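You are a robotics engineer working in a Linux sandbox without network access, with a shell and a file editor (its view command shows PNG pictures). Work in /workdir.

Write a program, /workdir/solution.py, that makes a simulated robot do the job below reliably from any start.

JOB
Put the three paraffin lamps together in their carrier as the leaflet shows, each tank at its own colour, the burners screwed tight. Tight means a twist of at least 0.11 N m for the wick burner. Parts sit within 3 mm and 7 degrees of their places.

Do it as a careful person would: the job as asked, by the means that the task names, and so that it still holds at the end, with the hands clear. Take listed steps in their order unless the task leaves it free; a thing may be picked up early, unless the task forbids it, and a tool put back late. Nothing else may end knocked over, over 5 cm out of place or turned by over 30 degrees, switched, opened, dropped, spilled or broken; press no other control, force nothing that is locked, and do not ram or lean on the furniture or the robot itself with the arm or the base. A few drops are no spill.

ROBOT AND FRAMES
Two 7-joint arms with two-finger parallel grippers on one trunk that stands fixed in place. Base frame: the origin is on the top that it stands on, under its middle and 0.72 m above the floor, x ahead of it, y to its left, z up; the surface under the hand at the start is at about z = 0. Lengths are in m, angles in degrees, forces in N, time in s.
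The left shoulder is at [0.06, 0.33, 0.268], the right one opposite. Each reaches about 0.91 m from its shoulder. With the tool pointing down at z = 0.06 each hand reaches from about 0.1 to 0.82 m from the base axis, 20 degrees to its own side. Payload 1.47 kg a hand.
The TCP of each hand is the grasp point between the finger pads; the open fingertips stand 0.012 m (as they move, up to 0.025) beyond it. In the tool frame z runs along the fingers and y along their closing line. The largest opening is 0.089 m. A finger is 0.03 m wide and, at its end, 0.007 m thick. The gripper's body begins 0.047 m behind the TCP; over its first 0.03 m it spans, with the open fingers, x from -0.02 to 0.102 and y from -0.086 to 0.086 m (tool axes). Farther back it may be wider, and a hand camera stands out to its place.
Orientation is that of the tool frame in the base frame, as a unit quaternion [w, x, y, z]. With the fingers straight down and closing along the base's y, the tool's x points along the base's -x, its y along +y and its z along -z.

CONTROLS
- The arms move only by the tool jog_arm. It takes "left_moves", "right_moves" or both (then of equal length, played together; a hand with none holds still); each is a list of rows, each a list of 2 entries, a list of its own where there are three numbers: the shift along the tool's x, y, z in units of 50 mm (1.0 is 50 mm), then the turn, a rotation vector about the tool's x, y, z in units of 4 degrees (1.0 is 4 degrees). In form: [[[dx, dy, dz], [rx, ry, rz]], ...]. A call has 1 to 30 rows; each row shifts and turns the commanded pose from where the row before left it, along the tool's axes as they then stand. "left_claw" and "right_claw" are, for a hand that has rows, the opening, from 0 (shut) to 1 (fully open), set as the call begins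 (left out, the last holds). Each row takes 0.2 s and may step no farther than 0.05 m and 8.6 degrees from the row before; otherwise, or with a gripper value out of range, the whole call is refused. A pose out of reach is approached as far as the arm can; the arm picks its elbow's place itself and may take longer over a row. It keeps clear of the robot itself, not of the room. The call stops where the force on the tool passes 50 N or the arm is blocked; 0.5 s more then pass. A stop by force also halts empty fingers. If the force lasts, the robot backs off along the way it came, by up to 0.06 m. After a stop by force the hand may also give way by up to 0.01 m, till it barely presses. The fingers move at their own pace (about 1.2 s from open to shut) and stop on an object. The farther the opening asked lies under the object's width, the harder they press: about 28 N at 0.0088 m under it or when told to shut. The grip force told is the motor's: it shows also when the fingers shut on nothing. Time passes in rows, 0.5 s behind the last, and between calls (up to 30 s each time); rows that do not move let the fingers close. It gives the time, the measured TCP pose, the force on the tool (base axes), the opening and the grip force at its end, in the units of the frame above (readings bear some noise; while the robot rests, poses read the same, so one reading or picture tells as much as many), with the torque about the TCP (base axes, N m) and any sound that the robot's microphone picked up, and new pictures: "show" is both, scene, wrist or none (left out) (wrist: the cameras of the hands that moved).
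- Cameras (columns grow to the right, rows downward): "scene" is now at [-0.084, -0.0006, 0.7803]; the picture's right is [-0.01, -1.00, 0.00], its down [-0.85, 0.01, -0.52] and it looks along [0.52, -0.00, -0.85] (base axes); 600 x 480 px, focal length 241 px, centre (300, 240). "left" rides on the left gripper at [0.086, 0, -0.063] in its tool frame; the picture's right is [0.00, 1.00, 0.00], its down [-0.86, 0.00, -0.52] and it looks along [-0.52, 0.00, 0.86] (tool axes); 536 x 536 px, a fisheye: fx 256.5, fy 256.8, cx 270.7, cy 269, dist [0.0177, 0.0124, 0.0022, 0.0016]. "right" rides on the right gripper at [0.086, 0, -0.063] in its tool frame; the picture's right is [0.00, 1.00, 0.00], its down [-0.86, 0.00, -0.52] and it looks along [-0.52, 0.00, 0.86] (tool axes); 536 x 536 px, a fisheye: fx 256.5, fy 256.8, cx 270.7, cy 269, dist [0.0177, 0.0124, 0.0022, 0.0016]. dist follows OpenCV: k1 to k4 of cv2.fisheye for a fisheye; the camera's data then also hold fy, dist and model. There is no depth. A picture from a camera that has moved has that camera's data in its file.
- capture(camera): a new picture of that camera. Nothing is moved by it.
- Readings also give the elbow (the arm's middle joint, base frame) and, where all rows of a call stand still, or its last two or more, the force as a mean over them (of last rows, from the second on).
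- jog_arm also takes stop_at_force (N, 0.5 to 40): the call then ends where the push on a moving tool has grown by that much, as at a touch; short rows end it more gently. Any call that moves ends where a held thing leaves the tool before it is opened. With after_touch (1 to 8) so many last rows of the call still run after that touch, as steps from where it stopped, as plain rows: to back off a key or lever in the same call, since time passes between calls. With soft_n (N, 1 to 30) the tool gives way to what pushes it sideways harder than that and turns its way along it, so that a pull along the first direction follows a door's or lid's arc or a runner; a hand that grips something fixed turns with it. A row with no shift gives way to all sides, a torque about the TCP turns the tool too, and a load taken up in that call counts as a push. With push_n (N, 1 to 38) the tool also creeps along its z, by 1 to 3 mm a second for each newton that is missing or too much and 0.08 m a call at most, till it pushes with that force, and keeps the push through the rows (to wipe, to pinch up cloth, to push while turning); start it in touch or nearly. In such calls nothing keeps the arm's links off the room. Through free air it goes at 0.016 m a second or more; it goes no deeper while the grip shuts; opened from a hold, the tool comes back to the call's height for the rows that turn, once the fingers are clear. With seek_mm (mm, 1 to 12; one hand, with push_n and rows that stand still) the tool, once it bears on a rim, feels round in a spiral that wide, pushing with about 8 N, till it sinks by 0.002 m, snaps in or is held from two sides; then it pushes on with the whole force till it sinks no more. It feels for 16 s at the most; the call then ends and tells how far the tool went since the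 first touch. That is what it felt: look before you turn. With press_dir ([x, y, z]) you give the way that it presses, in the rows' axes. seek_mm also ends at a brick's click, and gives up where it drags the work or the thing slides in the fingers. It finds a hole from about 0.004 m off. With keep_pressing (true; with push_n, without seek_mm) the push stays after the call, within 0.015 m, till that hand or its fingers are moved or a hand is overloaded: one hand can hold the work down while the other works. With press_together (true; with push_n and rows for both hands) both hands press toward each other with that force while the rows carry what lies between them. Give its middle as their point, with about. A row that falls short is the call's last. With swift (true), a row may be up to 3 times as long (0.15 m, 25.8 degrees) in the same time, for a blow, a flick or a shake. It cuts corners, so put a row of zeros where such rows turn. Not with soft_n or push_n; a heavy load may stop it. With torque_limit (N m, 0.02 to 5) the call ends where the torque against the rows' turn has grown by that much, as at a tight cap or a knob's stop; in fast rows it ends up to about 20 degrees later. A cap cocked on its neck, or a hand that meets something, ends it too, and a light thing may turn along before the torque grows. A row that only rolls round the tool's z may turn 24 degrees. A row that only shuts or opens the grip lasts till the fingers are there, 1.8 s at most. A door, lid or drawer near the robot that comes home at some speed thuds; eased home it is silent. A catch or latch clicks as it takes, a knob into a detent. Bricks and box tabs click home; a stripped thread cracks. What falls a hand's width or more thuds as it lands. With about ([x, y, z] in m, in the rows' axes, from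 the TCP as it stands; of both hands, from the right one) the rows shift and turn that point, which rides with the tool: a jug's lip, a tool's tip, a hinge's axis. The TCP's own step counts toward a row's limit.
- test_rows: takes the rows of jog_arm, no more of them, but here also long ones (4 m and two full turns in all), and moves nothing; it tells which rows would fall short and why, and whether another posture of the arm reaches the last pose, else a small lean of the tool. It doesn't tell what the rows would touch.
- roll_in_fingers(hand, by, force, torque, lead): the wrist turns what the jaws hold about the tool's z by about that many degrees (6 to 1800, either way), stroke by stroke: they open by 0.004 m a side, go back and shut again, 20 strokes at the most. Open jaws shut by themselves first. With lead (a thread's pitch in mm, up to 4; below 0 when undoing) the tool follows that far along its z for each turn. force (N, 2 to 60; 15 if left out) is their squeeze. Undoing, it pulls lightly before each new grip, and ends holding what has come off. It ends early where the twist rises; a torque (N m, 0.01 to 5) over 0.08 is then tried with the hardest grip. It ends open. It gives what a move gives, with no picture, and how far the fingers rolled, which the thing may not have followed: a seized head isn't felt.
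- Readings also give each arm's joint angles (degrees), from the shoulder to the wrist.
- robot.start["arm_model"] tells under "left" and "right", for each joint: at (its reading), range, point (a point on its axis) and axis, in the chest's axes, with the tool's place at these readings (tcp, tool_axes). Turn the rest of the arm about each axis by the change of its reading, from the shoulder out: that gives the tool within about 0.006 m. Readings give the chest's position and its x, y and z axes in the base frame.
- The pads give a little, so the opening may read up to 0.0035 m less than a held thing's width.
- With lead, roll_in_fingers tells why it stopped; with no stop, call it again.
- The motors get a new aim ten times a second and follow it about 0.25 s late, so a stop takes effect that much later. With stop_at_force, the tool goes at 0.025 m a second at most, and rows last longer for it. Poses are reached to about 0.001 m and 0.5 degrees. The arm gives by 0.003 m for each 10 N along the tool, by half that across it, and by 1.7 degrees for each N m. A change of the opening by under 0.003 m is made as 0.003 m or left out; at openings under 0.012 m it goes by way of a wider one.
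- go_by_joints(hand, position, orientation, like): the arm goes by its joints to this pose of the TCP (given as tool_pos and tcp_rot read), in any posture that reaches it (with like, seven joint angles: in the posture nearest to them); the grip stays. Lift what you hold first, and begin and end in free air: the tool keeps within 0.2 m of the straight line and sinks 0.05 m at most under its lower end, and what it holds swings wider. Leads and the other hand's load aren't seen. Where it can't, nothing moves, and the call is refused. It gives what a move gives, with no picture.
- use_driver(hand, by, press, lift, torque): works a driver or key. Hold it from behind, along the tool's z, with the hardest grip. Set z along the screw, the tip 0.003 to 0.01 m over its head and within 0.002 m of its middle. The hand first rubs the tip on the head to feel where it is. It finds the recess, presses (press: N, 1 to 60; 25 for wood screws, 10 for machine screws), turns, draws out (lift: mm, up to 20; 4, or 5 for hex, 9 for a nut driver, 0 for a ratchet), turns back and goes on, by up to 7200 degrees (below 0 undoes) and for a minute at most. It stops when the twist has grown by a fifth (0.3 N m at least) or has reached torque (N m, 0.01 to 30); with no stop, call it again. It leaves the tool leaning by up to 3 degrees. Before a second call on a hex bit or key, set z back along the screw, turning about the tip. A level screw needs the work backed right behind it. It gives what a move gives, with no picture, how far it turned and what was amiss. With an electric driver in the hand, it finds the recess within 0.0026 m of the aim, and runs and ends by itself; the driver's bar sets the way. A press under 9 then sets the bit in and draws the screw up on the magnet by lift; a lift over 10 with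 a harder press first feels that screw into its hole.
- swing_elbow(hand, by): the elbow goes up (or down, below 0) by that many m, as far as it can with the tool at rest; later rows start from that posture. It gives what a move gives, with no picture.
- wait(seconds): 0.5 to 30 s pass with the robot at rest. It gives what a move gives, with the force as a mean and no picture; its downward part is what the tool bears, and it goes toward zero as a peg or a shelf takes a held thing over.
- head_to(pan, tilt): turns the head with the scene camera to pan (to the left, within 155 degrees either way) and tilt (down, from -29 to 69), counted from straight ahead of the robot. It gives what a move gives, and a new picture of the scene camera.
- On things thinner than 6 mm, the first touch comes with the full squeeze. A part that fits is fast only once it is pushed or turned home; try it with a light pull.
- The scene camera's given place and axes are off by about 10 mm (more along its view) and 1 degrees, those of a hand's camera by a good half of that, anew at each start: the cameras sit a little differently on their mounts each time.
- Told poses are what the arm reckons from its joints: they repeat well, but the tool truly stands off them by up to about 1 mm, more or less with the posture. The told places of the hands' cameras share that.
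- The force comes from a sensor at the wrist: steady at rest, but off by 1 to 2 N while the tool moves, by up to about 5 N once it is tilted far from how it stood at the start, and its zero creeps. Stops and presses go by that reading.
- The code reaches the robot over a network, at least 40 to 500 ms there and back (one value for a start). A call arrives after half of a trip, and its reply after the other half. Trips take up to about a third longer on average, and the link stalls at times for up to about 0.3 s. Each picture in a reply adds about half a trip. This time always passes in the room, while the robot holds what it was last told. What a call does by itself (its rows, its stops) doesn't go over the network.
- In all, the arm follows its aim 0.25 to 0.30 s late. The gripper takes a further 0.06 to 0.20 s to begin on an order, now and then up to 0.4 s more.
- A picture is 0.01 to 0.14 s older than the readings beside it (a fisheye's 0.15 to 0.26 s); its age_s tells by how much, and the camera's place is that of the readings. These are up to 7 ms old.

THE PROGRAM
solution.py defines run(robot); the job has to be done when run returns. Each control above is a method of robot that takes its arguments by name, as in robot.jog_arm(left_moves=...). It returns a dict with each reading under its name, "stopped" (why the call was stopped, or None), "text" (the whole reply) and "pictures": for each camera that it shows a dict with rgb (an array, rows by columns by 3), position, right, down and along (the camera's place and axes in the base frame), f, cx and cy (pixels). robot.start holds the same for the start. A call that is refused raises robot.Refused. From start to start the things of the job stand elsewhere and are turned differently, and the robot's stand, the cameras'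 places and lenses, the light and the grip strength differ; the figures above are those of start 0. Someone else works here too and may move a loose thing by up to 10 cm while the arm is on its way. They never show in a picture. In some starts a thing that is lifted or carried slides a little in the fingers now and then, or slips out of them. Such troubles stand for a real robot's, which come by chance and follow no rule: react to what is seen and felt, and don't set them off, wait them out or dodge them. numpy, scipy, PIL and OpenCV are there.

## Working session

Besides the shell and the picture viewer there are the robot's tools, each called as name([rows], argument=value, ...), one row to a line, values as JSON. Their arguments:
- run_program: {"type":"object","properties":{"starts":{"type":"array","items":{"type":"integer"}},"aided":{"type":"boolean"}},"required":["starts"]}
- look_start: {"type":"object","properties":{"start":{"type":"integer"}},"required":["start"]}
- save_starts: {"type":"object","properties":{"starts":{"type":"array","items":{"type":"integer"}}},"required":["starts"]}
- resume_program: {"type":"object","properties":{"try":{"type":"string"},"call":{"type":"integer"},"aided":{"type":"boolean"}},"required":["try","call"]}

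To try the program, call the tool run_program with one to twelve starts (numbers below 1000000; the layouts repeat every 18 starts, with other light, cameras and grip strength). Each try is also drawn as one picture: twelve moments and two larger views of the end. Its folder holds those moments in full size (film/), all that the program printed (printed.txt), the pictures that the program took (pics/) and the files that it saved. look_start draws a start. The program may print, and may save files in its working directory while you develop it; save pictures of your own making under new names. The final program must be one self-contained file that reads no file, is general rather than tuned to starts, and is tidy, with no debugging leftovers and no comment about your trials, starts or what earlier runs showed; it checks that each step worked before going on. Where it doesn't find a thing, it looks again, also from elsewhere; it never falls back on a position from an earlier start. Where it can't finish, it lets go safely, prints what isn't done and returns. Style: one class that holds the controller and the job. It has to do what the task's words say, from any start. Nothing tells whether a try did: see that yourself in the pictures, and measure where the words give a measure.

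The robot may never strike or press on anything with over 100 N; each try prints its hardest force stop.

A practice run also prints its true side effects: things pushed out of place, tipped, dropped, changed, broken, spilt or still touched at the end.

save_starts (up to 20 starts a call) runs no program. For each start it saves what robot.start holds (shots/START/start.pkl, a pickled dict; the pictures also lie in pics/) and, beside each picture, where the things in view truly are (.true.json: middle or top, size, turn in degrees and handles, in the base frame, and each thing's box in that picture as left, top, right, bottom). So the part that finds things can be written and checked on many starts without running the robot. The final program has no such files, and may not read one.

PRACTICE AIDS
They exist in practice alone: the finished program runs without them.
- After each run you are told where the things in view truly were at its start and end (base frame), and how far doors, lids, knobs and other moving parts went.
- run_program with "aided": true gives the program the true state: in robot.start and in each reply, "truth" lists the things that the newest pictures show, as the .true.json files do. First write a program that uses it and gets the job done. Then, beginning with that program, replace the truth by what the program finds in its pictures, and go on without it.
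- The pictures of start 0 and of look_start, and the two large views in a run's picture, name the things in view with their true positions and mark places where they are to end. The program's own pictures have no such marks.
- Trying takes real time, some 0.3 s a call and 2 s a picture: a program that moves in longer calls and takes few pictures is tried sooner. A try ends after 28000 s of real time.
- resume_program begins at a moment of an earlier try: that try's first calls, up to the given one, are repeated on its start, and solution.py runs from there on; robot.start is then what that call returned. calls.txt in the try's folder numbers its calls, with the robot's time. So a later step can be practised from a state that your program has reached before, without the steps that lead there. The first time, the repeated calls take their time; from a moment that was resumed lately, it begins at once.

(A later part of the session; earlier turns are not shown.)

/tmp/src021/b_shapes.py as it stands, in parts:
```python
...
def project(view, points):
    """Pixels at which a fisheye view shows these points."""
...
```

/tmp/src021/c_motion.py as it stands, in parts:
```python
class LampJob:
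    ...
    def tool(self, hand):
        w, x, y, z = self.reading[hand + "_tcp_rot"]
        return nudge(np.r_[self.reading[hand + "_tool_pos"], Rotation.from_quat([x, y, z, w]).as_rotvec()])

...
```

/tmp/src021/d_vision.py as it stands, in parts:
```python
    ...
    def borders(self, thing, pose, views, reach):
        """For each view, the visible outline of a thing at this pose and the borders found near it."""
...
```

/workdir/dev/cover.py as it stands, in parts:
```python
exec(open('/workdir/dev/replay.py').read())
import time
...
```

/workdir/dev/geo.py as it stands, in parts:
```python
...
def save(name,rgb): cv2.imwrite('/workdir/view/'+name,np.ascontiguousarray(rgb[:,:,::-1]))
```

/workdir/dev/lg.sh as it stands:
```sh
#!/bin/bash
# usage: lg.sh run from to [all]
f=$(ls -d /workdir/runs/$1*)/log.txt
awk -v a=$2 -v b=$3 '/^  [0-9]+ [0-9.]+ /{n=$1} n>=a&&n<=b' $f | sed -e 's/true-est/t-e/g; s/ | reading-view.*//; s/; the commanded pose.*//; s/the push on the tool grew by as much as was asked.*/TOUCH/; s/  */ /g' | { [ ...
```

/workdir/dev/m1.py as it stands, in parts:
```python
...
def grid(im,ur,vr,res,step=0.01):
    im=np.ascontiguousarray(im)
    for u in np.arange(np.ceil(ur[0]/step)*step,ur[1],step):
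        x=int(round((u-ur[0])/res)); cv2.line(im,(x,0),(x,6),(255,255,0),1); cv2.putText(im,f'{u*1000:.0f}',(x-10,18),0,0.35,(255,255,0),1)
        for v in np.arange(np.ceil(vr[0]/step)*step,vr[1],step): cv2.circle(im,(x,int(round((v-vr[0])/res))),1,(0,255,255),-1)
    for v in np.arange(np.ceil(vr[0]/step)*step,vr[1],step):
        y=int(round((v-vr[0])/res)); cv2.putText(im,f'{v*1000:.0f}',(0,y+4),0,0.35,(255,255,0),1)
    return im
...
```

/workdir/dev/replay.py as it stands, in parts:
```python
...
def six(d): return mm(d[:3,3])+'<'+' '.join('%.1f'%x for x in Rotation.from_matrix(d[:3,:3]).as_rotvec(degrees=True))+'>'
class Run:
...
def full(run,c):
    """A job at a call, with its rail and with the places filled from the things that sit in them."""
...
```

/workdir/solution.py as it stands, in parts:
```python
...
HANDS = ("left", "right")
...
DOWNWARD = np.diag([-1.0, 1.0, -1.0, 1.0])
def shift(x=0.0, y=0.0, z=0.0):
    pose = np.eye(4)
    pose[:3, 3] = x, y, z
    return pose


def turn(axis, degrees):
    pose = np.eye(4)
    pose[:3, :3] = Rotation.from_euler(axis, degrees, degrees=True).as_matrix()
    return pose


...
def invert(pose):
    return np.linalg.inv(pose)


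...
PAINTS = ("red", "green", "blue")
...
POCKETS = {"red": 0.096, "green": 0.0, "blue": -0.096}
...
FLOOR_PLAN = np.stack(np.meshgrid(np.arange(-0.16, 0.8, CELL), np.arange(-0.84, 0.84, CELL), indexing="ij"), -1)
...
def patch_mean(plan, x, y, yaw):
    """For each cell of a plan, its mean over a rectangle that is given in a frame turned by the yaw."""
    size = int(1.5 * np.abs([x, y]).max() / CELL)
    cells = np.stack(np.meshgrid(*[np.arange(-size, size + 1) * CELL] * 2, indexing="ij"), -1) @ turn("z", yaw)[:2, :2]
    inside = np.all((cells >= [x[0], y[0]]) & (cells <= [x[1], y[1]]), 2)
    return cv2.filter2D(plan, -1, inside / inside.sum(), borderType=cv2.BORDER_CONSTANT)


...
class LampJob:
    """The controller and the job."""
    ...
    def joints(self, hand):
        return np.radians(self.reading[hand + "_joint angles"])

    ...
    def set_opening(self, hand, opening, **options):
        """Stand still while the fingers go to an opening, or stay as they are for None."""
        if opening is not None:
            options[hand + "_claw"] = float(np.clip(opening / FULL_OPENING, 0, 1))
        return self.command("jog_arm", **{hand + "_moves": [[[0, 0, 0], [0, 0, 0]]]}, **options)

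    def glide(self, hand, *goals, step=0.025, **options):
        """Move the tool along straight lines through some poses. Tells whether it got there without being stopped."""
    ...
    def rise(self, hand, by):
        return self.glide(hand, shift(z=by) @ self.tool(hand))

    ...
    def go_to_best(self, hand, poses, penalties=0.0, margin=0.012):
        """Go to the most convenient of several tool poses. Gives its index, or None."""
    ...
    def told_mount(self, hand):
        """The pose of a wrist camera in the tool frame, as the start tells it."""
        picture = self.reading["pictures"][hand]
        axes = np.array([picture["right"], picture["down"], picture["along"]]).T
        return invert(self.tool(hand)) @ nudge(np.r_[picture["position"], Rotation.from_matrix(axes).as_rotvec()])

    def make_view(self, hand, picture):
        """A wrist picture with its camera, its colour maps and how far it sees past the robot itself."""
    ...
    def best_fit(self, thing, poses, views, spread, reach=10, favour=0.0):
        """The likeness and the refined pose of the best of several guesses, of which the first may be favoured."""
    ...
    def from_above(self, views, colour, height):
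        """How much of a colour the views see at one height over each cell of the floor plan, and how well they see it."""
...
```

View /workdir/runs/021_start132/film.png

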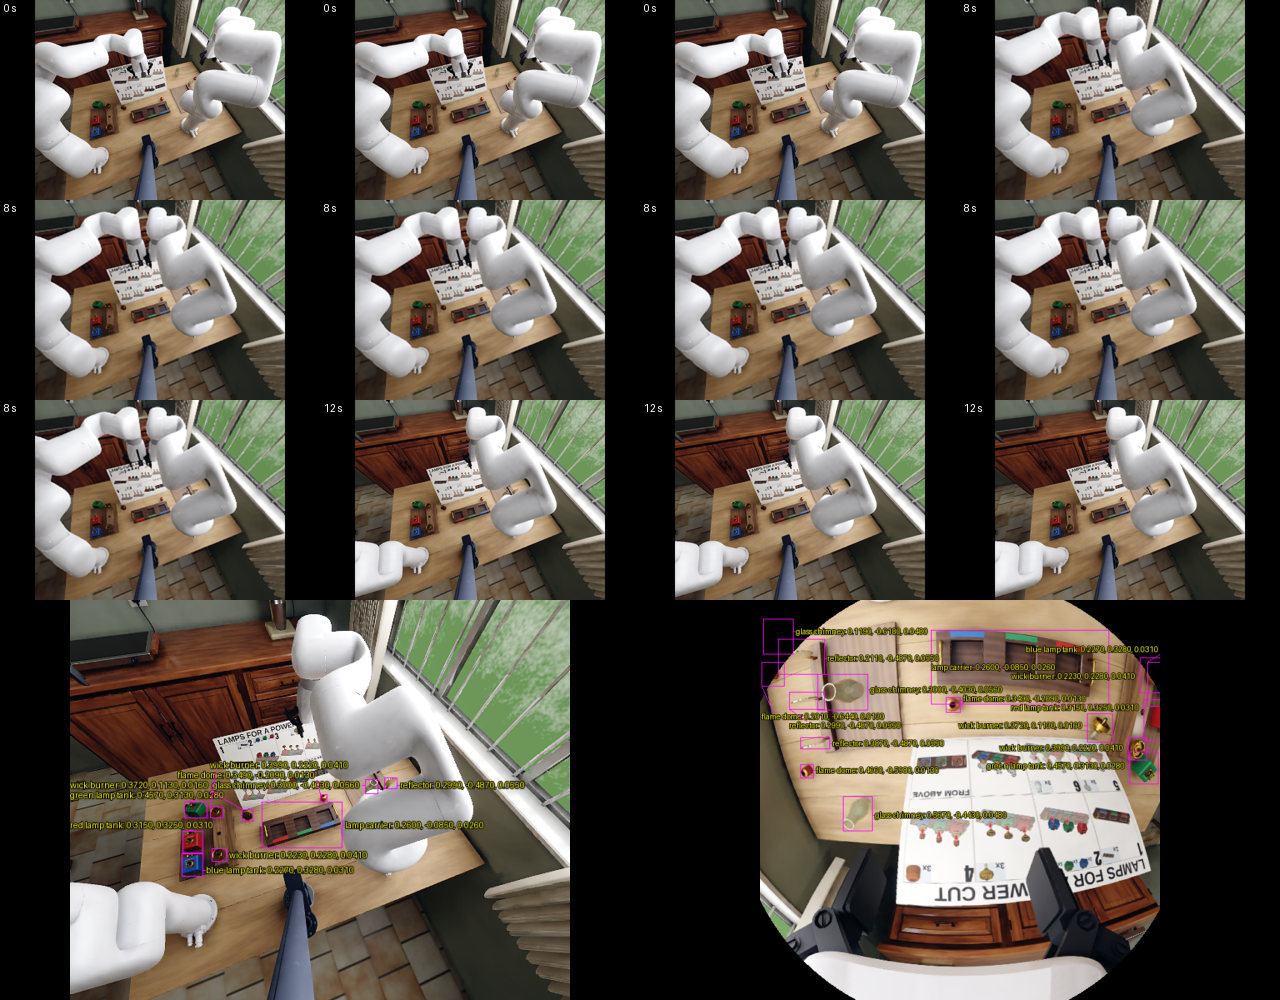

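```bash
cd /workdir; export OMP_NUM_THREADS=1 OPENBLAS_NUM_THREADS=1; grep -l seek_mm runs/*/solution.py | head; sed -n 444,448p runs/021_start140/calls.txt | cut -c1-400; W=260 dev/lg.sh 021_start140 443 463 all | grep -E '^ [0-9]'; cat > /tmp/c1.py <<'EOF'
exec(open('/workdir/dev/replay.py').read())
R=Run('021_start132')
class Rb:
    start=R.start
    class Refused(Exception): pass
j=LampJob(Rb()); V=[j.make_view(h,R.start['pictures'][h]) for h in HANDS]
for view in V:
    plans = [np.multiply(*j.from_above([view], paint, 0.0285)) for paint in PAINTS]
    scores = np.array([sum(np.minimum(patch_mean(plan, (-0.052, -0.034), (y - 0.029, y + 0.029), yaw), 0.5)
                       - patch_mean(plan, (-0.07, -0.016), (y - 0.04, y + 0.04), yaw)
                       for plan, y in zip(plans, POCKETS.values())) for yaw in range(-40, 41, 8)])
    yaw, *cell = np.unravel_index(scores.argmax(), scores.shape)
    guess = shift(*FLOOR_PLAN[tuple(cell)]) @ turn("z", 8 * yaw - 40)
    likeness, pose = j.best_fit(j.carrier, [guess], [view], [10, 10, 0.3, 0.1, 0.1, 5])
    print(view.hand,scores.max(),likeness,six(pose),view.pose[:3,3])
save('a.png',np.hstack([v.rgb for v in V]))
print({k:v for k,v in R.start.items() if 'torque' in k}); print({k:v for k,v in Run('021_start140').snaps[-1]['reading'].items() if 'torque' in k or 'force' in k})
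EOF
python3 /tmp/c1.py
```

```text
444 1278.2 s go_by_joints
445 1279.4 s jog_arm
446 1281.0 s jog_arm
447 1284.3 s jog_arm
448 1285.4 s jog_arm
 443 1276.7 go_b r [0.3053, -0.1311, 0.3657] [36, -31, 2, 123, 1, 88, -142] w 0.0304 F [1.0, 0.6, -0.6] 
 444 1278.2 go_b r [0.3064, -0.1313, 0.2156] [37, -30, 2, 147, 1, 63, -142] w 0.0304 F [0.7, 0.3, -0.7] 
 445 1279.4 jog_ r [0.3067, -0.1313, 0.2161] [37, -30, 2, 147, 1, 63, -142] w 0.0304 F [1.1, 0.1, -0.8] {'show': 'wrist', 'right_claw': 0.0} 
 446 1281.0 jog_ r [0.306, -0.1315, 0.2032] [37, -29, 2, 148, 1, 61, -142] w 0.0304 F [0.9, 0.3, -0.7] 
 447 1284.3 jog_ r [0.3067, -0.1308, 0.1886] [37, -28, 2, 150, 1, 58, -142] w 0.0304 F [1.2, 0.2, -0.7] {'stop_at_force': 4} stopped in row 12 (right hand): the force on the tool changed by as much as was asked
 448 1285.4 jog_ r [0.3061, -0.1314, 0.2112] [37, -29, 2, 147, 1, 63, -142] w 0.0304 F [0.5, 0.7, -0.9] 
 449 1286.6 jog_ r [0.3061, -0.1312, 0.2113] [37, -29, 2, 147, 1, 63, -142] w 0.0304 F [0.9, 0.3, -0.8] {'show': 'wrist', 'right_claw': 0.0} 
 450 1288.2 jog_ r [0.3076, -0.1314, 0.2029] [37, -29, 2, 148, 1, 60, -142] w 0.0304 F [0.6, 0.5, -1.1] 
 451 1291.8 jog_ r [0.308, -0.1311, 0.1886] [37, -27, 2, 149, 1, 58, -142] w 0.0304 F [1.1, 0.6, -1.0] {'stop_at_force': 4} stopped in row 13 (right hand): the force on the tool changed by as much as was asked
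 452 1293.0 jog_ r [0.3076, -0.1311, 0.2111] [37, -29, 2, 147, 1, 62, -142] w 0.0304 F [1.1, 0.3, -0.8] 
 453 1294.1 jog_ r [0.3075, -0.1311, 0.2107] [37, -29, 2, 147, 1, 62, -142] w 0.0304 F [0.9, -0.1, -1.3] {'show': 'wrist', 'right_claw': 0.0} 
 454 1295.8 jog_ r [0.3059, -0.1303, 0.2032] [37, -29, 2, 148, 1, 60, -142] w 0.0304 F [0.6, -0.1, -0.4] 
 455 1299.6 jog_ r [0.3073, -0.1297, 0.1894] [37, -27, 2, 149, 1, 58, -142] w 0.0304 F [0.7, 0.2, 0.4] {'stop_at_force': 4} stopped in row 14 (right hand): the force on the tool changed by as much as was asked
 456 1300.7 jog_ r [0.3067, -0.1299, 0.2113] [38, -29, 1, 147, 1, 62, -142] w 0.0304 F [0.9, 0.2, -0.8] 
 457 1301.8 jog_ r [0.3068, -0.1299, 0.2111] [37, -29, 1, 147, 1, 62, -142] w 0.0304 F [0.8, 0.2, -1.1] {'show': 'wrist', 'right_claw': 0.0} 
 458 1303.4 jog_ r [0.3047, -0.1317, 0.2026] [37, -30, 2, 149, 0, 60, -141] w 0.0304 F [1.1, 0.7, -0.1] 
 459 1307.3 jog_ r [0.3037, -0.1309, 0.1867] [38, -28, 1, 150, 1, 58, -142] w 0.0304 F [0.9, 0.4, 0.7] {'stop_at_force': 4} stopped in row 14 (right hand): the force on the tool changed by as much as was asked
 460 1308.5 jog_ r [0.3032, -0.1311, 0.2106] [38, -30, 1, 148, 1, 62, -142] w 0.0304 F [0.9, 0.3, -0.9] 
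 461 1309.6 jog_ r [0.3034, -0.131, 0.2105] [38, -30, 1, 148, 1, 62, -142] w 0.0304 F [1.1, 0.3, -0.7] {'show': 'wrist', 'right_claw': 0.0} 
 462 1311.2 jog_ r [0.3097, -0.1312, 0.203] [38, -28, 1, 148, 1, 61, -142] w 0.0304 F [1.3, 0.5, -0.6] 
 463 1314.6 jog_ r [0.3087, -0.1308, 0.1889] [38, -28, 1, 150, 1, 58, -142] w 0.0304 F [1.0, 0.3, -0.9] {'stop_at_force': 4} stopped in row 13 (right hand): the force on the tool changed by as much as was asked
left 0.45365956 0.3484642122985811 [644.3 237.7 -0.0]<0.0 -0.0 -10.9> [ 0.3679 -0.0893  0.3098]
right 0.5139135 0.32213461398107857 [256.7 -116.0 0.0]<-0.0 0.0 0.1> [ 0.2686 -0.5326  0.3824]
{'left_ft_torque': [0.0, 0.0, 0.0], 'right_ft_torque': [0.0, 0.0, 0.0]}
{'left_contact_force': [-1.0, 0.8, 0.5], 'left_mean force': [-1.05, 0.76, 0.54], 'left_ft_torque': [-0.09, -0.14, 0.01], 'left_finger_force': 0.0, 'right_contact_force': [0.8, 0.1, -0.7], 'right_mean force': [0.84, -0.16, -0.52], 'right_ft_torque': [0.0, 0.08, 0.03], 'right_finger_force': 0.0}
```

View /workdir/view/a.png

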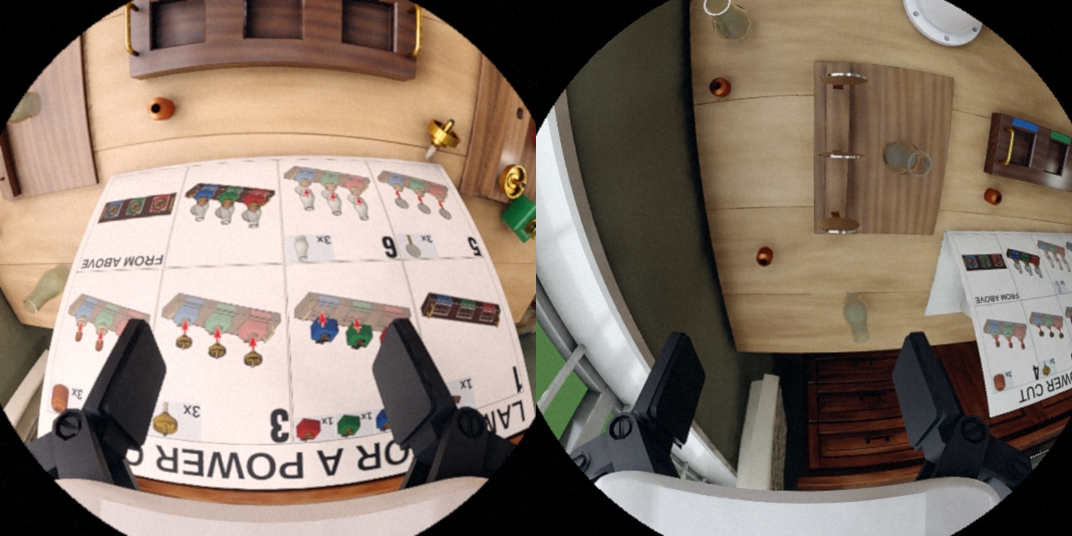

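save_starts(starts=[1008,1009,1010,1011,1012,1013,1014,1015,1016,1017,1018,1019,1020,1021,1022,1023,1024,1025,1026,1027])

```text
shots/1008: start.pkl, pics/000_scene.true.json, pics/000_right.true.json, pics/000_left.true.json
shots/1009: start.pkl, pics/000_scene.true.json, pics/000_right.true.json, pics/000_left.true.json
shots/1010: start.pkl, pics/000_scene.true.json, pics/000_right.true.json, pics/000_left.true.json
shots/1011: start.pkl, pics/000_scene.true.json, pics/000_right.true.json, pics/000_left.true.json
shots/1012: start.pkl, pics/000_scene.true.json, pics/000_right.true.json, pics/000_left.true.json
shots/1013: start.pkl, pics/000_scene.true.json, pics/000_right.true.json, pics/000_left.true.json
shots/1014: start.pkl, pics/000_scene.true.json, pics/000_right.true.json, pics/000_left.true.json
shots/1015: start.pkl, pics/000_scene.true.json, pics/000_right.true.json, pics/000_left.true.json
shots/1016: start.pkl, pics/000_scene.true.json, pics/000_right.true.json, pics/000_left.true.json
shots/1017: start.pkl, pics/000_scene.true.json, pics/000_right.true.json, pics/000_left.true.json
shots/1018: start.pkl, pics/000_scene.true.json, pics/000_right.true.json, pics/000_left.true.json
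shots/1019: start.pkl, pics/000_scene.true.json, pics/000_right.true.json, pics/000_left.true.json
shots/1020: start.pkl, pics/000_scene.true.json, pics/000_right.true.json, pics/000_left.true.json
shots/1021: start.pkl, pics/000_scene.true.json, pics/000_right.true.json, pics/000_left.true.json
shots/1022: start.pkl, pics/000_scene.true.json, pics/000_right.true.json, pics/000_left.true.json
shots/1023: start.pkl, pics/000_scene.true.json, pics/000_right.true.json, pics/000_left.true.json
shots/1024: start.pkl, pics/000_scene.true.json, pics/000_right.true.json, pics/000_left.true.json
shots/1025: start.pkl, pics/000_scene.true.json, pics/000_right.true.json, pics/000_left.true.json
shots/1026: start.pkl, pics/000_scene.true.json, pics/000_right.true.json, pics/000_left.true.json
shots/1027: start.pkl, pics/000_scene.true.json, pics/000_right.true.json, pics/000_left.true.json
```

save_starts(starts=[1028,1029,1030,1031,1032,1033,1034,1035,1036,1037,1038,1039,1040,1041,1042,1043,1044,1045,1046,1047])

```text
shots/1028: start.pkl, pics/000_scene.true.json, pics/000_right.true.json, pics/000_left.true.json
shots/1029: start.pkl, pics/000_scene.true.json, pics/000_right.true.json, pics/000_left.true.json
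shots/1030: start.pkl, pics/000_scene.true.json, pics/000_right.true.json, pics/000_left.true.json
shots/1031: start.pkl, pics/000_scene.true.json, pics/000_right.true.json, pics/000_left.true.json
shots/1032: start.pkl, pics/000_scene.true.json, pics/000_right.true.json, pics/000_left.true.json
shots/1033: start.pkl, pics/000_scene.true.json, pics/000_right.true.json, pics/000_left.true.json
shots/1034: start.pkl, pics/000_scene.true.json, pics/000_right.true.json, pics/000_left.true.json
shots/1035: start.pkl, pics/000_scene.true.json, pics/000_right.true.json, pics/000_left.true.json
shots/1036: start.pkl, pics/000_scene.true.json, pics/000_right.true.json, pics/000_left.true.json
shots/1037: start.pkl, pics/000_scene.true.json, pics/000_right.true.json, pics/000_left.true.json
shots/1038: start.pkl, pics/000_scene.true.json, pics/000_right.true.json, pics/000_left.true.json
shots/1039: start.pkl, pics/000_scene.true.json, pics/000_right.true.json, pics/000_left.true.json
shots/1040: start.pkl, pics/000_scene.true.json, pics/000_right.true.json, pics/000_left.true.json
shots/1041: start.pkl, pics/000_scene.true.json, pics/000_right.true.json, pics/000_left.true.json
shots/1042: start.pkl, pics/000_scene.true.json, pics/000_right.true.json, pics/000_left.true.json
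shots/1043: start.pkl, pics/000_scene.true.json, pics/000_right.true.json, pics/000_left.true.json
shots/1044: start.pkl, pics/000_scene.true.json, pics/000_right.true.json, pics/000_left.true.json
shots/1045: start.pkl, pics/000_scene.true.json, pics/000_right.true.json, pics/000_left.true.json
shots/1046: start.pkl, pics/000_scene.true.json, pics/000_right.true.json, pics/000_left.true.json
shots/1047: start.pkl, pics/000_scene.true.json, pics/000_right.true.json, pics/000_left.true.json
```

save_starts(starts=[1048,1049,1050,1051,1052,1053,1054,1055,1056,1057,1058,1059,1060,1061,1062,1063,1064,1065,1066,1067])

```text
shots/1048: start.pkl, pics/000_scene.true.json, pics/000_right.true.json, pics/000_left.true.json
shots/1049: start.pkl, pics/000_scene.true.json, pics/000_right.true.json, pics/000_left.true.json
shots/1050: start.pkl, pics/000_scene.true.json, pics/000_right.true.json, pics/000_left.true.json
shots/1051: start.pkl, pics/000_scene.true.json, pics/000_right.true.json, pics/000_left.true.json
shots/1052: start.pkl, pics/000_scene.true.json, pics/000_right.true.json, pics/000_left.true.json
shots/1053: start.pkl, pics/000_scene.true.json, pics/000_right.true.json, pics/000_left.true.json
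shots/1054: start.pkl, pics/000_scene.true.json, pics/000_right.true.json, pics/000_left.true.json
shots/1055: start.pkl, pics/000_scene.true.json, pics/000_right.true.json, pics/000_left.true.json
shots/1056: start.pkl, pics/000_scene.true.json, pics/000_right.true.json, pics/000_left.true.json
shots/1057: start.pkl, pics/000_scene.true.json, pics/000_right.true.json, pics/000_left.true.json
shots/1058: start.pkl, pics/000_scene.true.json, pics/000_right.true.json, pics/000_left.true.json
shots/1059: start.pkl, pics/000_scene.true.json, pics/000_right.true.json, pics/000_left.true.json
shots/1060: start.pkl, pics/000_scene.true.json, pics/000_right.true.json, pics/000_left.true.json
shots/1061: start.pkl, pics/000_scene.true.json, pics/000_right.true.json, pics/000_left.true.json
shots/1062: start.pkl, pics/000_scene.true.json, pics/000_right.true.json, pics/000_left.true.json
shots/1063: start.pkl, pics/000_scene.true.json, pics/000_right.true.json, pics/000_left.true.json
shots/1064: start.pkl, pics/000_scene.true.json, pics/000_right.true.json, pics/000_left.true.json
shots/1065: start.pkl, pics/000_scene.true.json, pics/000_right.true.json, pics/000_left.true.json
shots/1066: start.pkl, pics/000_scene.true.json, pics/000_right.true.json, pics/000_left.true.json
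shots/1067: start.pkl, pics/000_scene.true.json, pics/000_right.true.json, pics/000_left.true.json
```

```bash
cd /workdir; cat > dev/chim.py <<'EOF'
import glob,re,sys,numpy as np
kind=sys.argv[2] if len(sys.argv)>2 else 'chimney'
def vec(s): return np.array([float(x) for x in s.split()])
def rows(pat):
    for f in sorted(glob.glob(f'/workdir/runs/{pat}/log.txt')):
        base=None; seq=[]; who=''
        for l in open(f):
            if l.startswith('INSTALL') or 'RETAKE' in l:
                if seq: yield f.split('/')[-2],who,seq
                seq=[]; base=None; who=l.split()[1]
            m=re.match(r'BASE \w+ tank True \[(.*?)\].*like (\S+) true-est \[(.*?)\]',l)
            if m: base=vec(m[3]); bm=vec(m[1])
            m=re.match(r'HELD.*moved \[(.*?)\]',l)
            if m: hm=vec(m[1])
            m=re.match(r'LOWER %s gap (\S+) off \[(.*?)\] true-est \[(.*?)\] tilt (\d+)/(\S+) yaw \S+/(\S+)'%kind,l)
            if m and base is not None: seq.append(dict(gap=float(m[1]),off=vec(m[2]),held=vec(m[3]),base=base,tilt=int(m[4]),bm=bm,hm=hm,yaw=float(m[6]))); base=None
        if seq: yield f.split('/')[-2],who,seq
if __name__=='__main__':
    for pat in sys.argv[1].split(','):
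        R=list(rows(pat+'_*')); n=[len(s) for _,_,s in R]
        print(pat,'installs',len(R),'attempts',np.bincount(n).tolist())
        F=[s[0] for _,_,s in R]
        for k in('off','held','base'): A=np.array([a[k][:2] for a in F]); print('  first',k,'mean',A.mean(0).round(2),'sd',A.std(0).round(2))
        E=np.array([a['off']+a['held'][:2]-a['base'][:2] for a in F]); ok=np.array([a['gap']<4 for a in F])
        print('  total mean',E.mean(0).round(2),'sd',E.std(0).round(2)); 
        for name,who,s in R:
            if len(s)>1: a=s[0]; print('   ',name[4:],who,'off',a['off'],'held',a['held'][:2],'base',a['base'][:2],'bm',a['bm'][:2],'hm',a['hm'][0],'tilt',a['tilt'],'gaps',[round(b['gap']) for b in s][:10])
EOF
python3 dev/chim.py 017,018,020,021
```

```text
017 installs 0 attempts []
  first off mean nan sd nan
  first held mean nan sd nan
  first base mean nan sd nan
  total mean nan sd nan
018 installs 34 attempts [0, 17, 9, 3, 2, 1, 2]
  first off mean [0.33 0.24] sd [0.6  0.54]
  first held mean [ 0.17 -0.02] sd [0.59 0.61]
  first base mean [ 0.2  -0.27] sd [0.98 0.55]
  total mean [0.29 0.49] sd [1.09 0.67]
    start103 green off [-0.8  0.4] held [0.6 0.4] base [ 1.5 -0.3] bm [-0.6 -0.1] hm 0.3 tilt 1 gaps [19, 1]
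    start103 blue off [0.6 0.6] held [-0.4  1.1] base [0.6 0.6] bm [ 0.5 -0.2] hm -0.3 tilt 1 gaps [18, 19, 19, 1]
    start72 red off [-0.3 -0.3] held [0.6 0.6] base [ 2.  -0.6] bm [-0.8  0.3] hm -1.0 tilt 1 gaps [20, 2]
    start72 blue off [-0.5  0.6] held [-0.1  0.6] base [1.5 0.1] bm [-0.8 -0.1] hm -1.2 tilt 1 gaps [19, 20, 20, 15, 2]
    start73 blue off [1.3 0.8] held [ 0.3 -1.7] base [-0.7 -0. ] bm [-0.8  0.6] hm 0.2 tilt 0 gaps [18, 1]
    start75 red off [-0.7 -0.3] held [-0.   0.1] base [ 0. -0.] bm [-0.5 -1.6] hm 0.4 tilt 1 gaps [18, 1]
    start78 green off [0.3 0. ] held [-0.4  0.9] base [-0.3 -0. ] bm [-0.1 -0.3] hm 0.5 tilt 0 gaps [19, 18, 2]
    start78 blue off [ 0.3 -0.8] held [-0.5  0.3] base [-0.4  0.6] bm [-0.1 -0. ] hm 0.2 tilt 1 gaps [18, 0]
    start82 red off [ 0.1 -0.1] held [ 1.  -0.1] base [ 0.6 -1.1] bm [-0.2 -0. ] hm -0.3 tilt 1 gaps [18, 0]
    start87 green off [0.1 0.2] held [ 0.4 -0.4] base [-0.6 -0.2] bm [-0.4 -0.4] hm 0.3 tilt 0 gaps [18, 18, 19, 2]
    start87 blue off [ 0.4 -0.2] held [-0.1 -0. ] base [ 0.1 -0.1] bm [-1.4  0.6] hm -0.5 tilt 1 gaps [18, 1]
    start89 green off [0.3 1.1] held [ 0.5 -0.2] base [-0.5 -0.3] bm [-0.5 -0.6] hm 0.1 tilt 1 gaps [18, 19, 18, 18, 19, 1]
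    start89 blue off [0.9 0.7] held [-0.7 -0.4] base [-0.2 -1. ] bm [-0.2 -0.1] hm -0.1 tilt 0 gaps [18, 0]
    start89 blue off [0.2 1.7] held [ 0.3 -0.3] base [0.4 0.1] bm [-0.6 -0.2] hm 0.3 tilt 1 gaps [18, 18, 0]
    start99 red off [-0.4  0.2] held [ 0.9 -0.1] base [ 1.2 -0.9] bm [ 0.6 -0.2] hm 0.6 tilt 1 gaps [18, 19, 19, 19, 19, 1]
    start99 green off [0.9 0.8] held [0.3 0.2] base [ 0.8 -0.2] bm [-0.2 -0.3] hm 1.0 tilt 1 gaps [18, 1]
    start99 blue off [ 1.2 -0.2] held [0.7 0.6] base [ 1.2 -0.5] bm [-0.4 -0.4] hm 0.3 tilt 1 gaps [18, 19, 2]
020 installs 30 attempts [0, 19, 7, 3, 0, 0, 1]
  first off mean [0.35 0.02] sd [0.5 0.5]
  first held mean [-0.2   0.35] sd [0.44 0.69]
  first base mean [0.61 0.6 ] sd [0.99 0.71]
  total mean [-0.46 -0.23] sd [1.   0.91]
    start108 red off [0.1 0.2] held [-0.1  0.5] base [ 1.6 -0.2] bm [-1.1  0.4] hm 0.3 tilt 1 gaps [19, 19, 2]
    start110 red off [-0.3 -0.5] held [0.5 1.1] base [2.  0.6] bm [-0.4  0.1] hm 1.2 tilt 0 gaps [20, 20, 3]
    start112 red off [0.8 0.3] held [-0.2 -0.4] base [ 1.1 -0.2] bm [0.3 0.6] hm 0.6 tilt 0 gaps [7, 1]
    start112 blue off [ 0.7 -0.4] held [-0.6 -0.1] base [1.7 1.5] bm [-1.   0.7] hm 0.5 tilt 1 gaps [18, 19, 19, 19, 19, 2]
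    start113 red off [0.7 1.3] held [-0.9  0.4] base [-0.6  0.6] bm [-0.9 -0.6] hm 0.5 tilt 0 gaps [6, -2]
    start113 green off [-0.1 -0.5] held [-0.8  0.7] base [0.8 0.4] bm [-1.1  0.1] hm 0.3 tilt 1 gaps [18, 0]
    start117 blue off [ 0.5 -0.1] held [-0.9  2. ] base [-0.7  1.2] bm [ 0.6 -0.5] hm 0.2 tilt 2 gaps [19, 1]
    start119 green off [ 0.1 -0.6] held [0.3 0.7] base [1.1 1. ] bm [-0.4  0.1] hm 0.9 tilt 0 gaps [6, 1]
    start122 red off [ 0.9 -0.2] held [-0.4  0.1] base [-1.  -0.1] bm [-0.5  0.3] hm 0.3 tilt 1 gaps [18, 1]
    start123 blue off [ 0.1 -0.7] held [0.5 1.1] base [2.2 0.7] bm [-0.7  0.2] hm 0.7 tilt 0 gaps [18, 18, 1]
    start125 blue off [0.2 0. ] held [-0.3 -0.7] base [-0.6 -0.4] bm [-0.8 -0.2] hm 0.9 tilt 1 gaps [19, 2]
021 installs 37 attempts [0, 24, 4, 3, 0, 2, 0, 0, 1, 0, 1, 1, 0, 0, 0, 0, 0, 0, 1]
  first off mean [0.18 0.25] sd [0.46 0.48]
  first held mean [-0.14 -0.1 ] sd [0.64 0.73]
  first base mean [ 0.12 -0.17] sd [1.13 0.76]
  total mean [-0.08  0.33] sd [1.16 0.7 ]
    start128 red off [0.3 0.4] held [0.5 0.5] base [ 0.5 -0. ] bm [-0.7  0.1] hm 0.2 tilt 1 gaps [18, 1]
    start130 red off [-0.6  0.9] held [ 0.5 -0.3] base [ 0.6 -0.7] bm [-0.7 -0. ] hm 0.5 tilt 0 gaps [18, 6, 19, 19, 23, 32, 24, 23, 27, 2]
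    start133 green off [0.  0.3] held [-0.7  0.2] base [-1.7  0.5] bm [0.3 0.1] hm 0.5 tilt 1 gaps [6, 19, 19, 20, 2]
    start133 blue off [ 1.2 -0.2] held [-0.9  0.7] base [-0.3  1.6] bm [-1.7 -0.2] hm 0.7 tilt 0 gaps [19, 1]
    start138 blue off [0.4 0.8] held [-0.7 -0.8] base [-0.5  0.9] bm [-0.4 -0.1] hm 0.5 tilt 1 gaps [19, 18, 0]
    start140 blue off [-0.3  0.1] held [-0.1 -0.1] base [-0.5 -0. ] bm [-0.6  0.4] hm 0.6 tilt 1 gaps [18, 18, 18, 16, 18, 22, 16, 17, 17, 19]
    start140 blue off [-0.7  0.7] held [ 0.2 -0.5] base [ 5.4 -0.9] bm [0.5 0.3] hm 0.8 tilt 0 gaps [24, 26, 26, 26, 26, 26, 25, 2]
    start140 green off [ 0.3 -0.1] held [ 0.2 -0.9] base [-0.  -0.8] bm [-0.6 -0.1] hm 0.6 tilt 0 gaps [18, 6, 0]
    start142 red off [0.7 0.6] held [ 0.2 -0.7] base [ 0.5 -0.3] bm [-0.6  0. ] hm -0.3 tilt 1 gaps [18, 0]
    start142 green off [0.1 0.6] held [-0.6 -0.8] base [-0.7 -0.3] bm [-0.3 -0.4] hm 0.2 tilt 1 gaps [6, 0]
    start142 blue off [0.5 0.2] held [-0.4 -0.6] base [-0.  -0.4] bm [-0.9 -0.3] hm 0.4 tilt 0 gaps [18, 18, 19, 19, 9, 25, 24, 9, 13, 26]
    start142 green off [ 0.3 -1.4] held [-1.  -0.3] base [ 0.2 -0.4] bm [-1.  -0.3] hm 0.2 tilt 0 gaps [19, 19, 2]
    start143 blue off [ 0.4 -0.5] held [-0.5 -0.1] base [ 0.7 -0.6] bm [-0.6  0.5] hm 0.4 tilt 1 gaps [18, 6, 19, 19, 1]/workdir/dev/chim.py:23: RuntimeWarning: Mean of empty slice.
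  for k in('off','held','base'): A=np.array([a[k][:2] for a in F]); print('  first',k,'mean',A.mean(0).round(2),'sd',A.std(0).round(2))
numpy/_core/_methods.py:144: RuntimeWarning: invalid value encountered in scalar divide
  ret = ret.dtype.type(ret / rcount)
numpy/_core/_methods.py:222: RuntimeWarning: Degrees of freedom <= 0 for slice
  ret = _var(a, axis=axis, dtype=dtype, out=out, ddof=ddof,
numpy/_core/_methods.py:180: RuntimeWarning: invalid value encountered in divide
  arrmean = um.true_divide(arrmean, div, out=arrmean,
numpy/_core/_methods.py:214: RuntimeWarning: invalid value encountered in scalar divide
  ret = ret.dtype.type(ret / rcount)
/workdir/dev/chim.py:25: RuntimeWarning: Mean of empty slice.
  print('  total mean',E.mean(0).round(2),'sd',E.std(0).round(2));
```

```bash
cd /workdir; export OMP_NUM_THREADS=1 OPENBLAS_NUM_THREADS=1; cat > /tmp/c2.py <<'EOF'
exec(open('/workdir/dev/replay.py').read())
ims=[]
for name,c in (('021_start140',445),('021_start130',361),('021_start142',390),('021_start143',423)):
    R=Run(name); c=min((k for k in R.by if 'insert' in R.by[k]['stack']),key=lambda k:abs(k-c)); j=full(R,c); v=R.view(c); part=j.held[v.hand]; part.pose=v.tool@part.grip
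    tank=min([t for t in j.things if 'tank' in t.kind],key=lambda t:np.linalg.norm((t.pose-part.pose)[:2,3]))
    P=tank.pose[:3,3]+[0,0,0.06]; cc=project(v,P); half=0.07; size=560; r=half/np.linalg.norm(P-v.pose[:3,3])*v.focal[0]; k=size/2/r; M=np.array([[k,0,size/2-k*cc[0]],[0,k,size/2-k*cc[1]]])
    im=cv2.warpAffine(v.rgb,M,(size,size),flags=cv2.INTER_CUBIC)
    for t in (tank,part):
        for view,points,outward,colours,offsets,clear,pixel in j.borders(t,t.pose,[v],0.003):
            a=project(v,points)@M[:,:2].T+M[:,2]; b=project(v,points+outward*(offsets*pixel)[:,None])@M[:,:2].T+M[:,2]
            for p,q,cl in zip(a,b,clear):
                cv2.circle(im,tuple(p.round().astype(int).tolist()),1,(255,0,255),-1)
                if cl>0.4: cv2.line(im,tuple(p.round().astype(int).tolist()),tuple(q.round().astype(int).tolist()),(255,255,0),1)
    ims.append(im)
save('a.png',grid(ims,2))
EOF
python3 /tmp/c2.py
```

```text
(no output)
```

View /workdir/view/a.png

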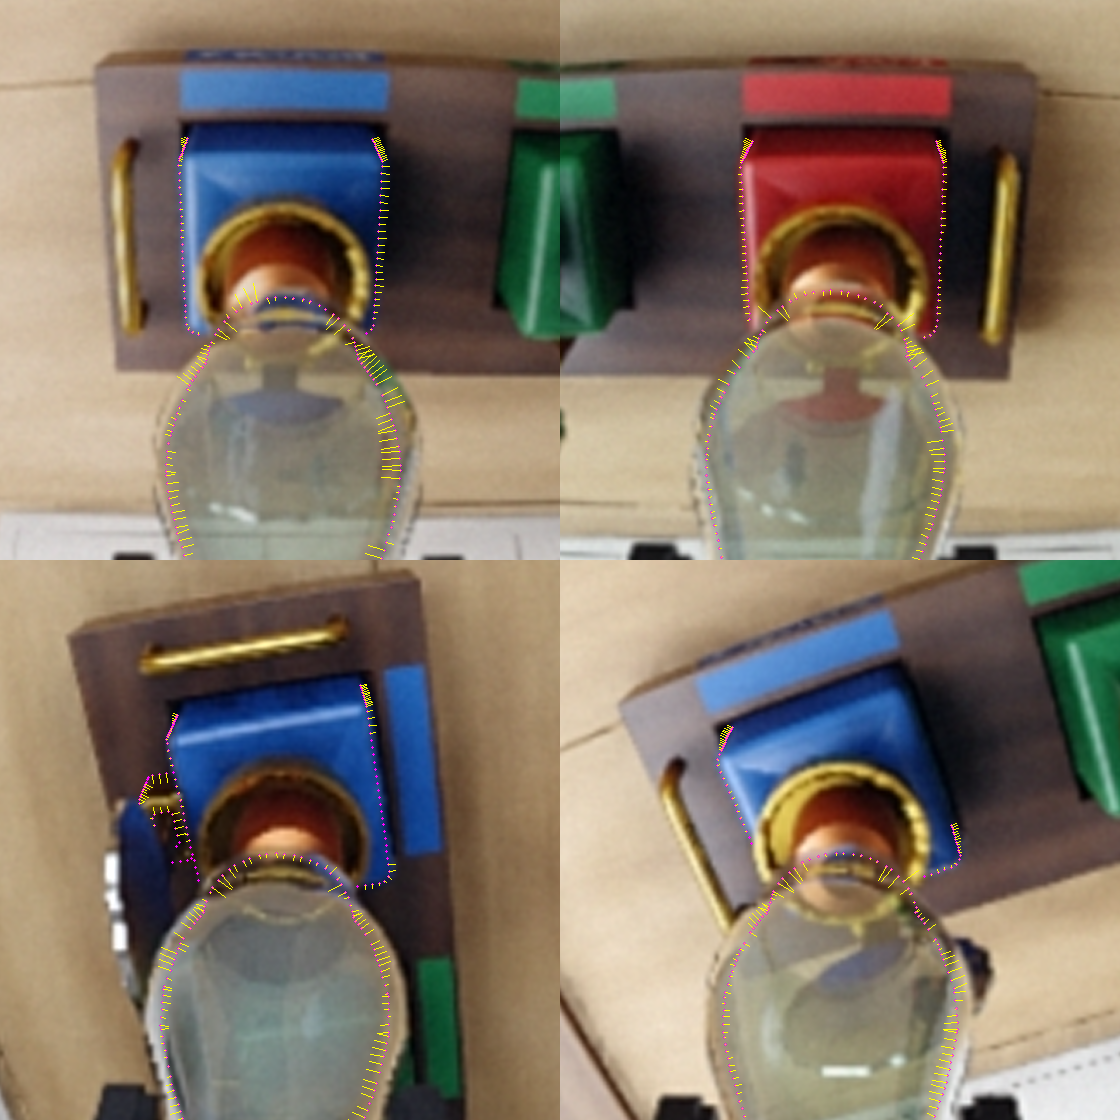

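```bash
cd /workdir; cat > dev/t_descent.py <<'EOF'
    # dev
import pickle
def run(robot):
    j=LampJob(robot); out=[]
    for h in HANDS: j.rise(h,0.34-j.tool(h)[2,3])
    t=[t for t in robot.start['truth'] if 'carrier' in t['name']][0]
    j.room.pose=j.carrier.pose=shift(*t['centre'][:2]); j.things+=[j.room,j.carrier,Record(kind='leaflet',pose=j.room.pose@shift(0.133))]
    h='right'; rng=np.random.default_rng(int(t['centre'][1]*1000)+500); foot=shift(z=0.0997)
    for k in range(36):
        tool=j.carrier.pose@shift(-0.0045+rng.normal()*.001,rng.choice([-.096,0,.096]),0.2)@turn('z',rng.choice([0,-30,30,60]))@DOWNWARD
        if k%3==0: j.go_to_best(h,[shift(0,-0.1,0.14)@tool])
        else: j.rise(h,0.05)
        if j.go_to_best(h,[shift(z=0.045)@tool]) is None: continue
        j.set_opening(h,None); rec=[]; variant=k%4
        def go(z,**o):
            g=shift(z=z/1000)@tool; j.glide(h,g,**o); T=j.tool(h)
            rec.append((z,(invert(g)@T)[:3,3]*1e3,(invert(g@foot)@T@foot)[:3,3]*1e3,np.degrees(j.joints(h))))
        for z in ((32,),(32,28,25,22),(38,32,26,21),(34,31,29,27,25,23,21))[variant]: go(z)
        go(17,step=0.0013); go(5,step=0.0013)
        out.append((variant,rec)); pickle.dump(out,open('descent.pkl','wb'))
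    for v in range(4):
        A=np.array([[r[2][:2] for r in rec] for w,rec in out if w==v]); print(v,len(A),'rms per stage',np.sqrt((A**2).mean(0)).round(2).tolist())
EOF
cat src/[a-z]_*.py dev/t_descent.py > solution.py; python3 -c "import ast;ast.parse(open('solution.py').read())"
```

```text
(no output)
```

run_program(starts=[0,1,19], aided=true)

```text
start 0: the program ran to its end; ended at 427 s after 302 calls; force stops 0; side effects: none; picture: runs/025_start0/film.png
truly, at the start (base frame, m): lamp carrier middle [0.26, 0.015, 0.026], turned -90.0 degrees; red lamp tank middle [0.314, 0.414, 0.031], turned -92.0 degrees; flame dome middle [0.192, -0.513, 0.013], turned -21.0 degrees; glass chimney middle [0.58, -0.29, 0.048], turned 160.0 degrees; reflector middle [0.211, -0.387, 0.055], turned -90.0 degrees; green lamp tank middle [0.462, 0.446, 0.028], turned -31.0 degrees; flame dome middle [0.433, -0.49, 0.013], turned 162.0 degrees; glass chimney middle [0.3, -0.303, 0.056], turned -90.0 degrees; reflector middle [0.299, -0.387, 0.055], turned -90.0 degrees; blue lamp tank middle [0.182, 0.399, 0.031], turned 72.0 degrees; flame dome middle [0.311, -0.483, 0.013], turned 126.0 degrees; glass chimney middle [0.388, -0.303, 0.056], turned -90.0 degrees; reflector middle [0.387, -0.387, 0.055], turned -90.0 degrees; wick burner middle [0.221, 0.318, 0.041], turned -92.0 degrees; wick burner middle [0.305, 0.252, 0.019], turned 115.0 degrees; wick burner middle [0.403, 0.367, 0.024], turned 145.0 degrees
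truly, at the end (base frame, m): lamp carrier middle [0.26, 0.015, 0.026], turned -90.0 degrees; red lamp tank middle [0.314, 0.414, 0.031], turned -92.0 degrees; glass chimney middle [0.58, -0.29, 0.048], turned 160.0 degrees; reflector middle [0.211, -0.387, 0.055], turned -90.0 degrees; green lamp tank middle [0.462, 0.446, 0.028], turned -31.0 degrees; flame dome middle [0.433, -0.49, 0.013], turned 162.0 degrees; glass chimney middle [0.3, -0.303, 0.056], turned -90.0 degrees; reflector middle [0.299, -0.387, 0.055], turned -90.0 degrees; blue lamp tank middle [0.182, 0.399, 0.031], turned 72.0 degrees; flame dome middle [0.311, -0.483, 0.013], turned 126.0 degrees; glass chimney middle [0.388, -0.303, 0.056], turned -90.0 degrees; reflector middle [0.387, -0.387, 0.055], turned -90.0 degrees; wick burner middle [0.221, 0.318, 0.041], turned -92.0 degrees; wick burner middle [0.305, 0.252, 0.019], turned 115.0 degrees; wick burner middle [0.403, 0.367, 0.024], turned 145.0 degrees; night lamp leaflet middle [0.492, 0.024, 0.133], turned -91.0 degrees
0 7 rms per stage [[0.46, 0.5], [0.49, 0.45], [0.41, 0.79]]
1 8 rms per stage [[0.35, 0.44], [0.39, 0.31], [0.62, 0.5], [0.45, 0.69], [0.4, 0.55], [0.33, 0.37]]
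2 8 rms per stage [[0.4, 0.38], [0.4, 0.48], [0.43, 0.54], [0.61, 0.45], [0.5, 0.71], [0.44, 0.68]]
3 8 rms per stage [[0.5, 0.52], [0.42, 0.35], [0.51, 0.55], [0.37, 0.59], [0.4, 0.66], [0.34, 0.58], [0.66, 0.45], [0.52, 0.39], [0.44, 0.29]]

start 1: the program ran to its end; ended at 595 s after 349 calls; force stops 0; side effects: none; picture: runs/025_start1/film.png
truly, at the start (base frame, m): lamp carrier middle [0.31, -0.035, 0.026], turned -90.0 degrees; red lamp tank middle [0.491, 0.471, 0.023], turned -101.0 degrees; flame dome middle [0.599, -0.293, 0.013], turned 150.0 degrees; glass chimney middle [0.426, -0.341, 0.056], turned 165.0 degrees; reflector middle [0.261, -0.437, 0.055], turned -90.0 degrees; green lamp tank middle [0.488, 0.362, 0.029], turned 29.0 degrees; flame dome middle [0.162, -0.457, 0.013], turned 163.0 degrees; glass chimney middle [0.35, -0.353, 0.056], turned -90.0 degrees; reflector middle [0.349, -0.437, 0.055], turned -90.0 degrees; blue lamp tank middle [0.24, 0.33, 0.031], turned -28.0 degrees; flame dome middle [0.173, -0.355, 0.013], turned 162.0 degrees; glass chimney middle [0.27, -0.568, 0.048], turned 150.0 degrees; reflector middle [0.437, -0.437, 0.055], turned -90.0 degrees; wick burner middle [0.262, 0.243, 0.041], turned -90.0 degrees; wick burner middle [0.341, 0.293, 0.024], turned 66.0 degrees; wick burner middle [0.491, 0.232, 0.019], turned -129.0 degrees
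truly, at the end (base frame, m): lamp carrier middle [0.31, -0.035, 0.026], turned -90.0 degrees; red lamp tank middle [0.491, 0.471, 0.023], turned -101.0 degrees; flame dome middle [0.599, -0.293, 0.013], turned 150.0 degrees; glass chimney middle [0.426, -0.341, 0.056], turned 165.0 degrees; reflector middle [0.261, -0.437, 0.055], turned -90.0 degrees; green lamp tank middle [0.488, 0.362, 0.029], turned 29.0 degrees; glass chimney middle [0.35, -0.353, 0.056], turned -90.0 degrees; reflector middle [0.349, -0.437, 0.055], turned -90.0 degrees; blue lamp tank middle [0.24, 0.33, 0.031], turned -28.0 degrees; flame dome middle [0.173, -0.355, 0.013], turned 162.0 degrees; glass chimney middle [0.27, -0.568, 0.048], turned 150.0 degrees; reflector middle [0.437, -0.437, 0.055], turned -90.0 degrees; wick burner middle [0.262, 0.243, 0.041], turned -90.0 degrees; wick burner middle [0.341, 0.293, 0.024], turned 66.0 degrees; wick burner middle [0.491, 0.232, 0.019], turned -129.0 degrees; night lamp leaflet middle [0.535, -0.035, 0.133], turned -90.0 degrees
0 9 rms per stage [[0.47, 0.54], [0.43, 0.68], [0.33, 0.65]]
1 9 rms per stage [[0.21, 0.4], [0.5, 0.44], [0.67, 0.41], [0.35, 0.41], [0.31, 0.21], [0.53, 0.46]]
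2 9 rms per stage [[0.33, 0.36], [0.57, 0.59], [0.37, 0.69], [0.47, 0.62], [0.45, 0.53], [0.3, 0.58]]
3 9 rms per stage [[0.56, 0.3], [0.49, 0.52], [0.29, 0.53], [0.51, 0.85], [0.79, 0.54], [0.42, 0.49], [0.48, 0.42], [0.63, 0.53], [0.36, 0.34]]

start 19: the program ran to its end; ended at 562 s after 348 calls; force stops 0; side effects: none; picture: runs/025_start19/film.png
truly, at the start (base frame, m): lamp carrier middle [0.31, -0.035, 0.026], turned -90.0 degrees; red lamp tank middle [0.491, 0.471, 0.023], turned -101.0 degrees; flame dome middle [0.599, -0.293, 0.013], turned 150.0 degrees; glass chimney middle [0.426, -0.341, 0.056], turned 165.0 degrees; reflector middle [0.261, -0.437, 0.055], turned -90.0 degrees; green lamp tank middle [0.488, 0.362, 0.029], turned 29.0 degrees; flame dome middle [0.162, -0.457, 0.013], turned 163.0 degrees; glass chimney middle [0.35, -0.353, 0.056], turned -90.0 degrees; reflector middle [0.349, -0.437, 0.055], turned -90.0 degrees; blue lamp tank middle [0.24, 0.33, 0.031], turned -28.0 degrees; flame dome middle [0.173, -0.355, 0.013], turned 162.0 degrees; glass chimney middle [0.27, -0.568, 0.048], turned 150.0 degrees; reflector middle [0.437, -0.437, 0.055], turned -90.0 degrees; wick burner middle [0.262, 0.243, 0.041], turned -90.0 degrees; wick burner middle [0.341, 0.293, 0.024], turned 66.0 degrees; wick burner middle [0.491, 0.232, 0.019], turned -129.0 degrees
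truly, at the end (base frame, m): lamp carrier middle [0.31, -0.035, 0.026], turned -90.0 degrees; red lamp tank middle [0.491, 0.471, 0.023], turned -101.0 degrees; glass chimney middle [0.426, -0.341, 0.056], turned 165.0 degrees; reflector middle [0.261, -0.437, 0.055], turned -90.0 degrees; green lamp tank middle [0.488, 0.362, 0.029], turned 29.0 degrees; glass chimney middle [0.35, -0.353, 0.056], turned -90.0 degrees; reflector middle [0.349, -0.437, 0.055], turned -90.0 degrees; blue lamp tank middle [0.24, 0.33, 0.031], turned -28.0 degrees; flame dome middle [0.173, -0.355, 0.013], turned 162.0 degrees; glass chimney middle [0.27, -0.568, 0.048], turned 150.0 degrees; reflector middle [0.437, -0.437, 0.055], turned -90.0 degrees; wick burner middle [0.262, 0.243, 0.041], turned -90.0 degrees; wick burner middle [0.341, 0.293, 0.024], turned 66.0 degrees; wick burner middle [0.491, 0.232, 0.019], turned -129.0 degrees; night lamp leaflet middle [0.535, -0.035, 0.133], turned -90.0 degrees; burner board middle [0.35, 0.295, 0.019], turned -90.0 degrees
0 9 rms per stage [[0.48, 0.77], [0.25, 0.74], [0.38, 0.38]]
1 9 rms per stage [[0.35, 0.4], [0.46, 0.44], [0.56, 0.67], [0.54, 0.58], [0.58, 0.45], [0.56, 0.47]]
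2 9 rms per stage [[0.56, 0.49], [0.37, 0.52], [0.36, 0.71], [0.59, 0.78], [0.87, 0.58], [0.61, 0.49]]
3 9 rms per stage [[0.5, 0.42], [0.46, 0.51], [0.68, 0.55], [0.69, 0.56], [0.7, 0.64], [0.51, 0.36], [0.39, 0.52], [0.61, 0.53], [0.51, 0.58]]
```

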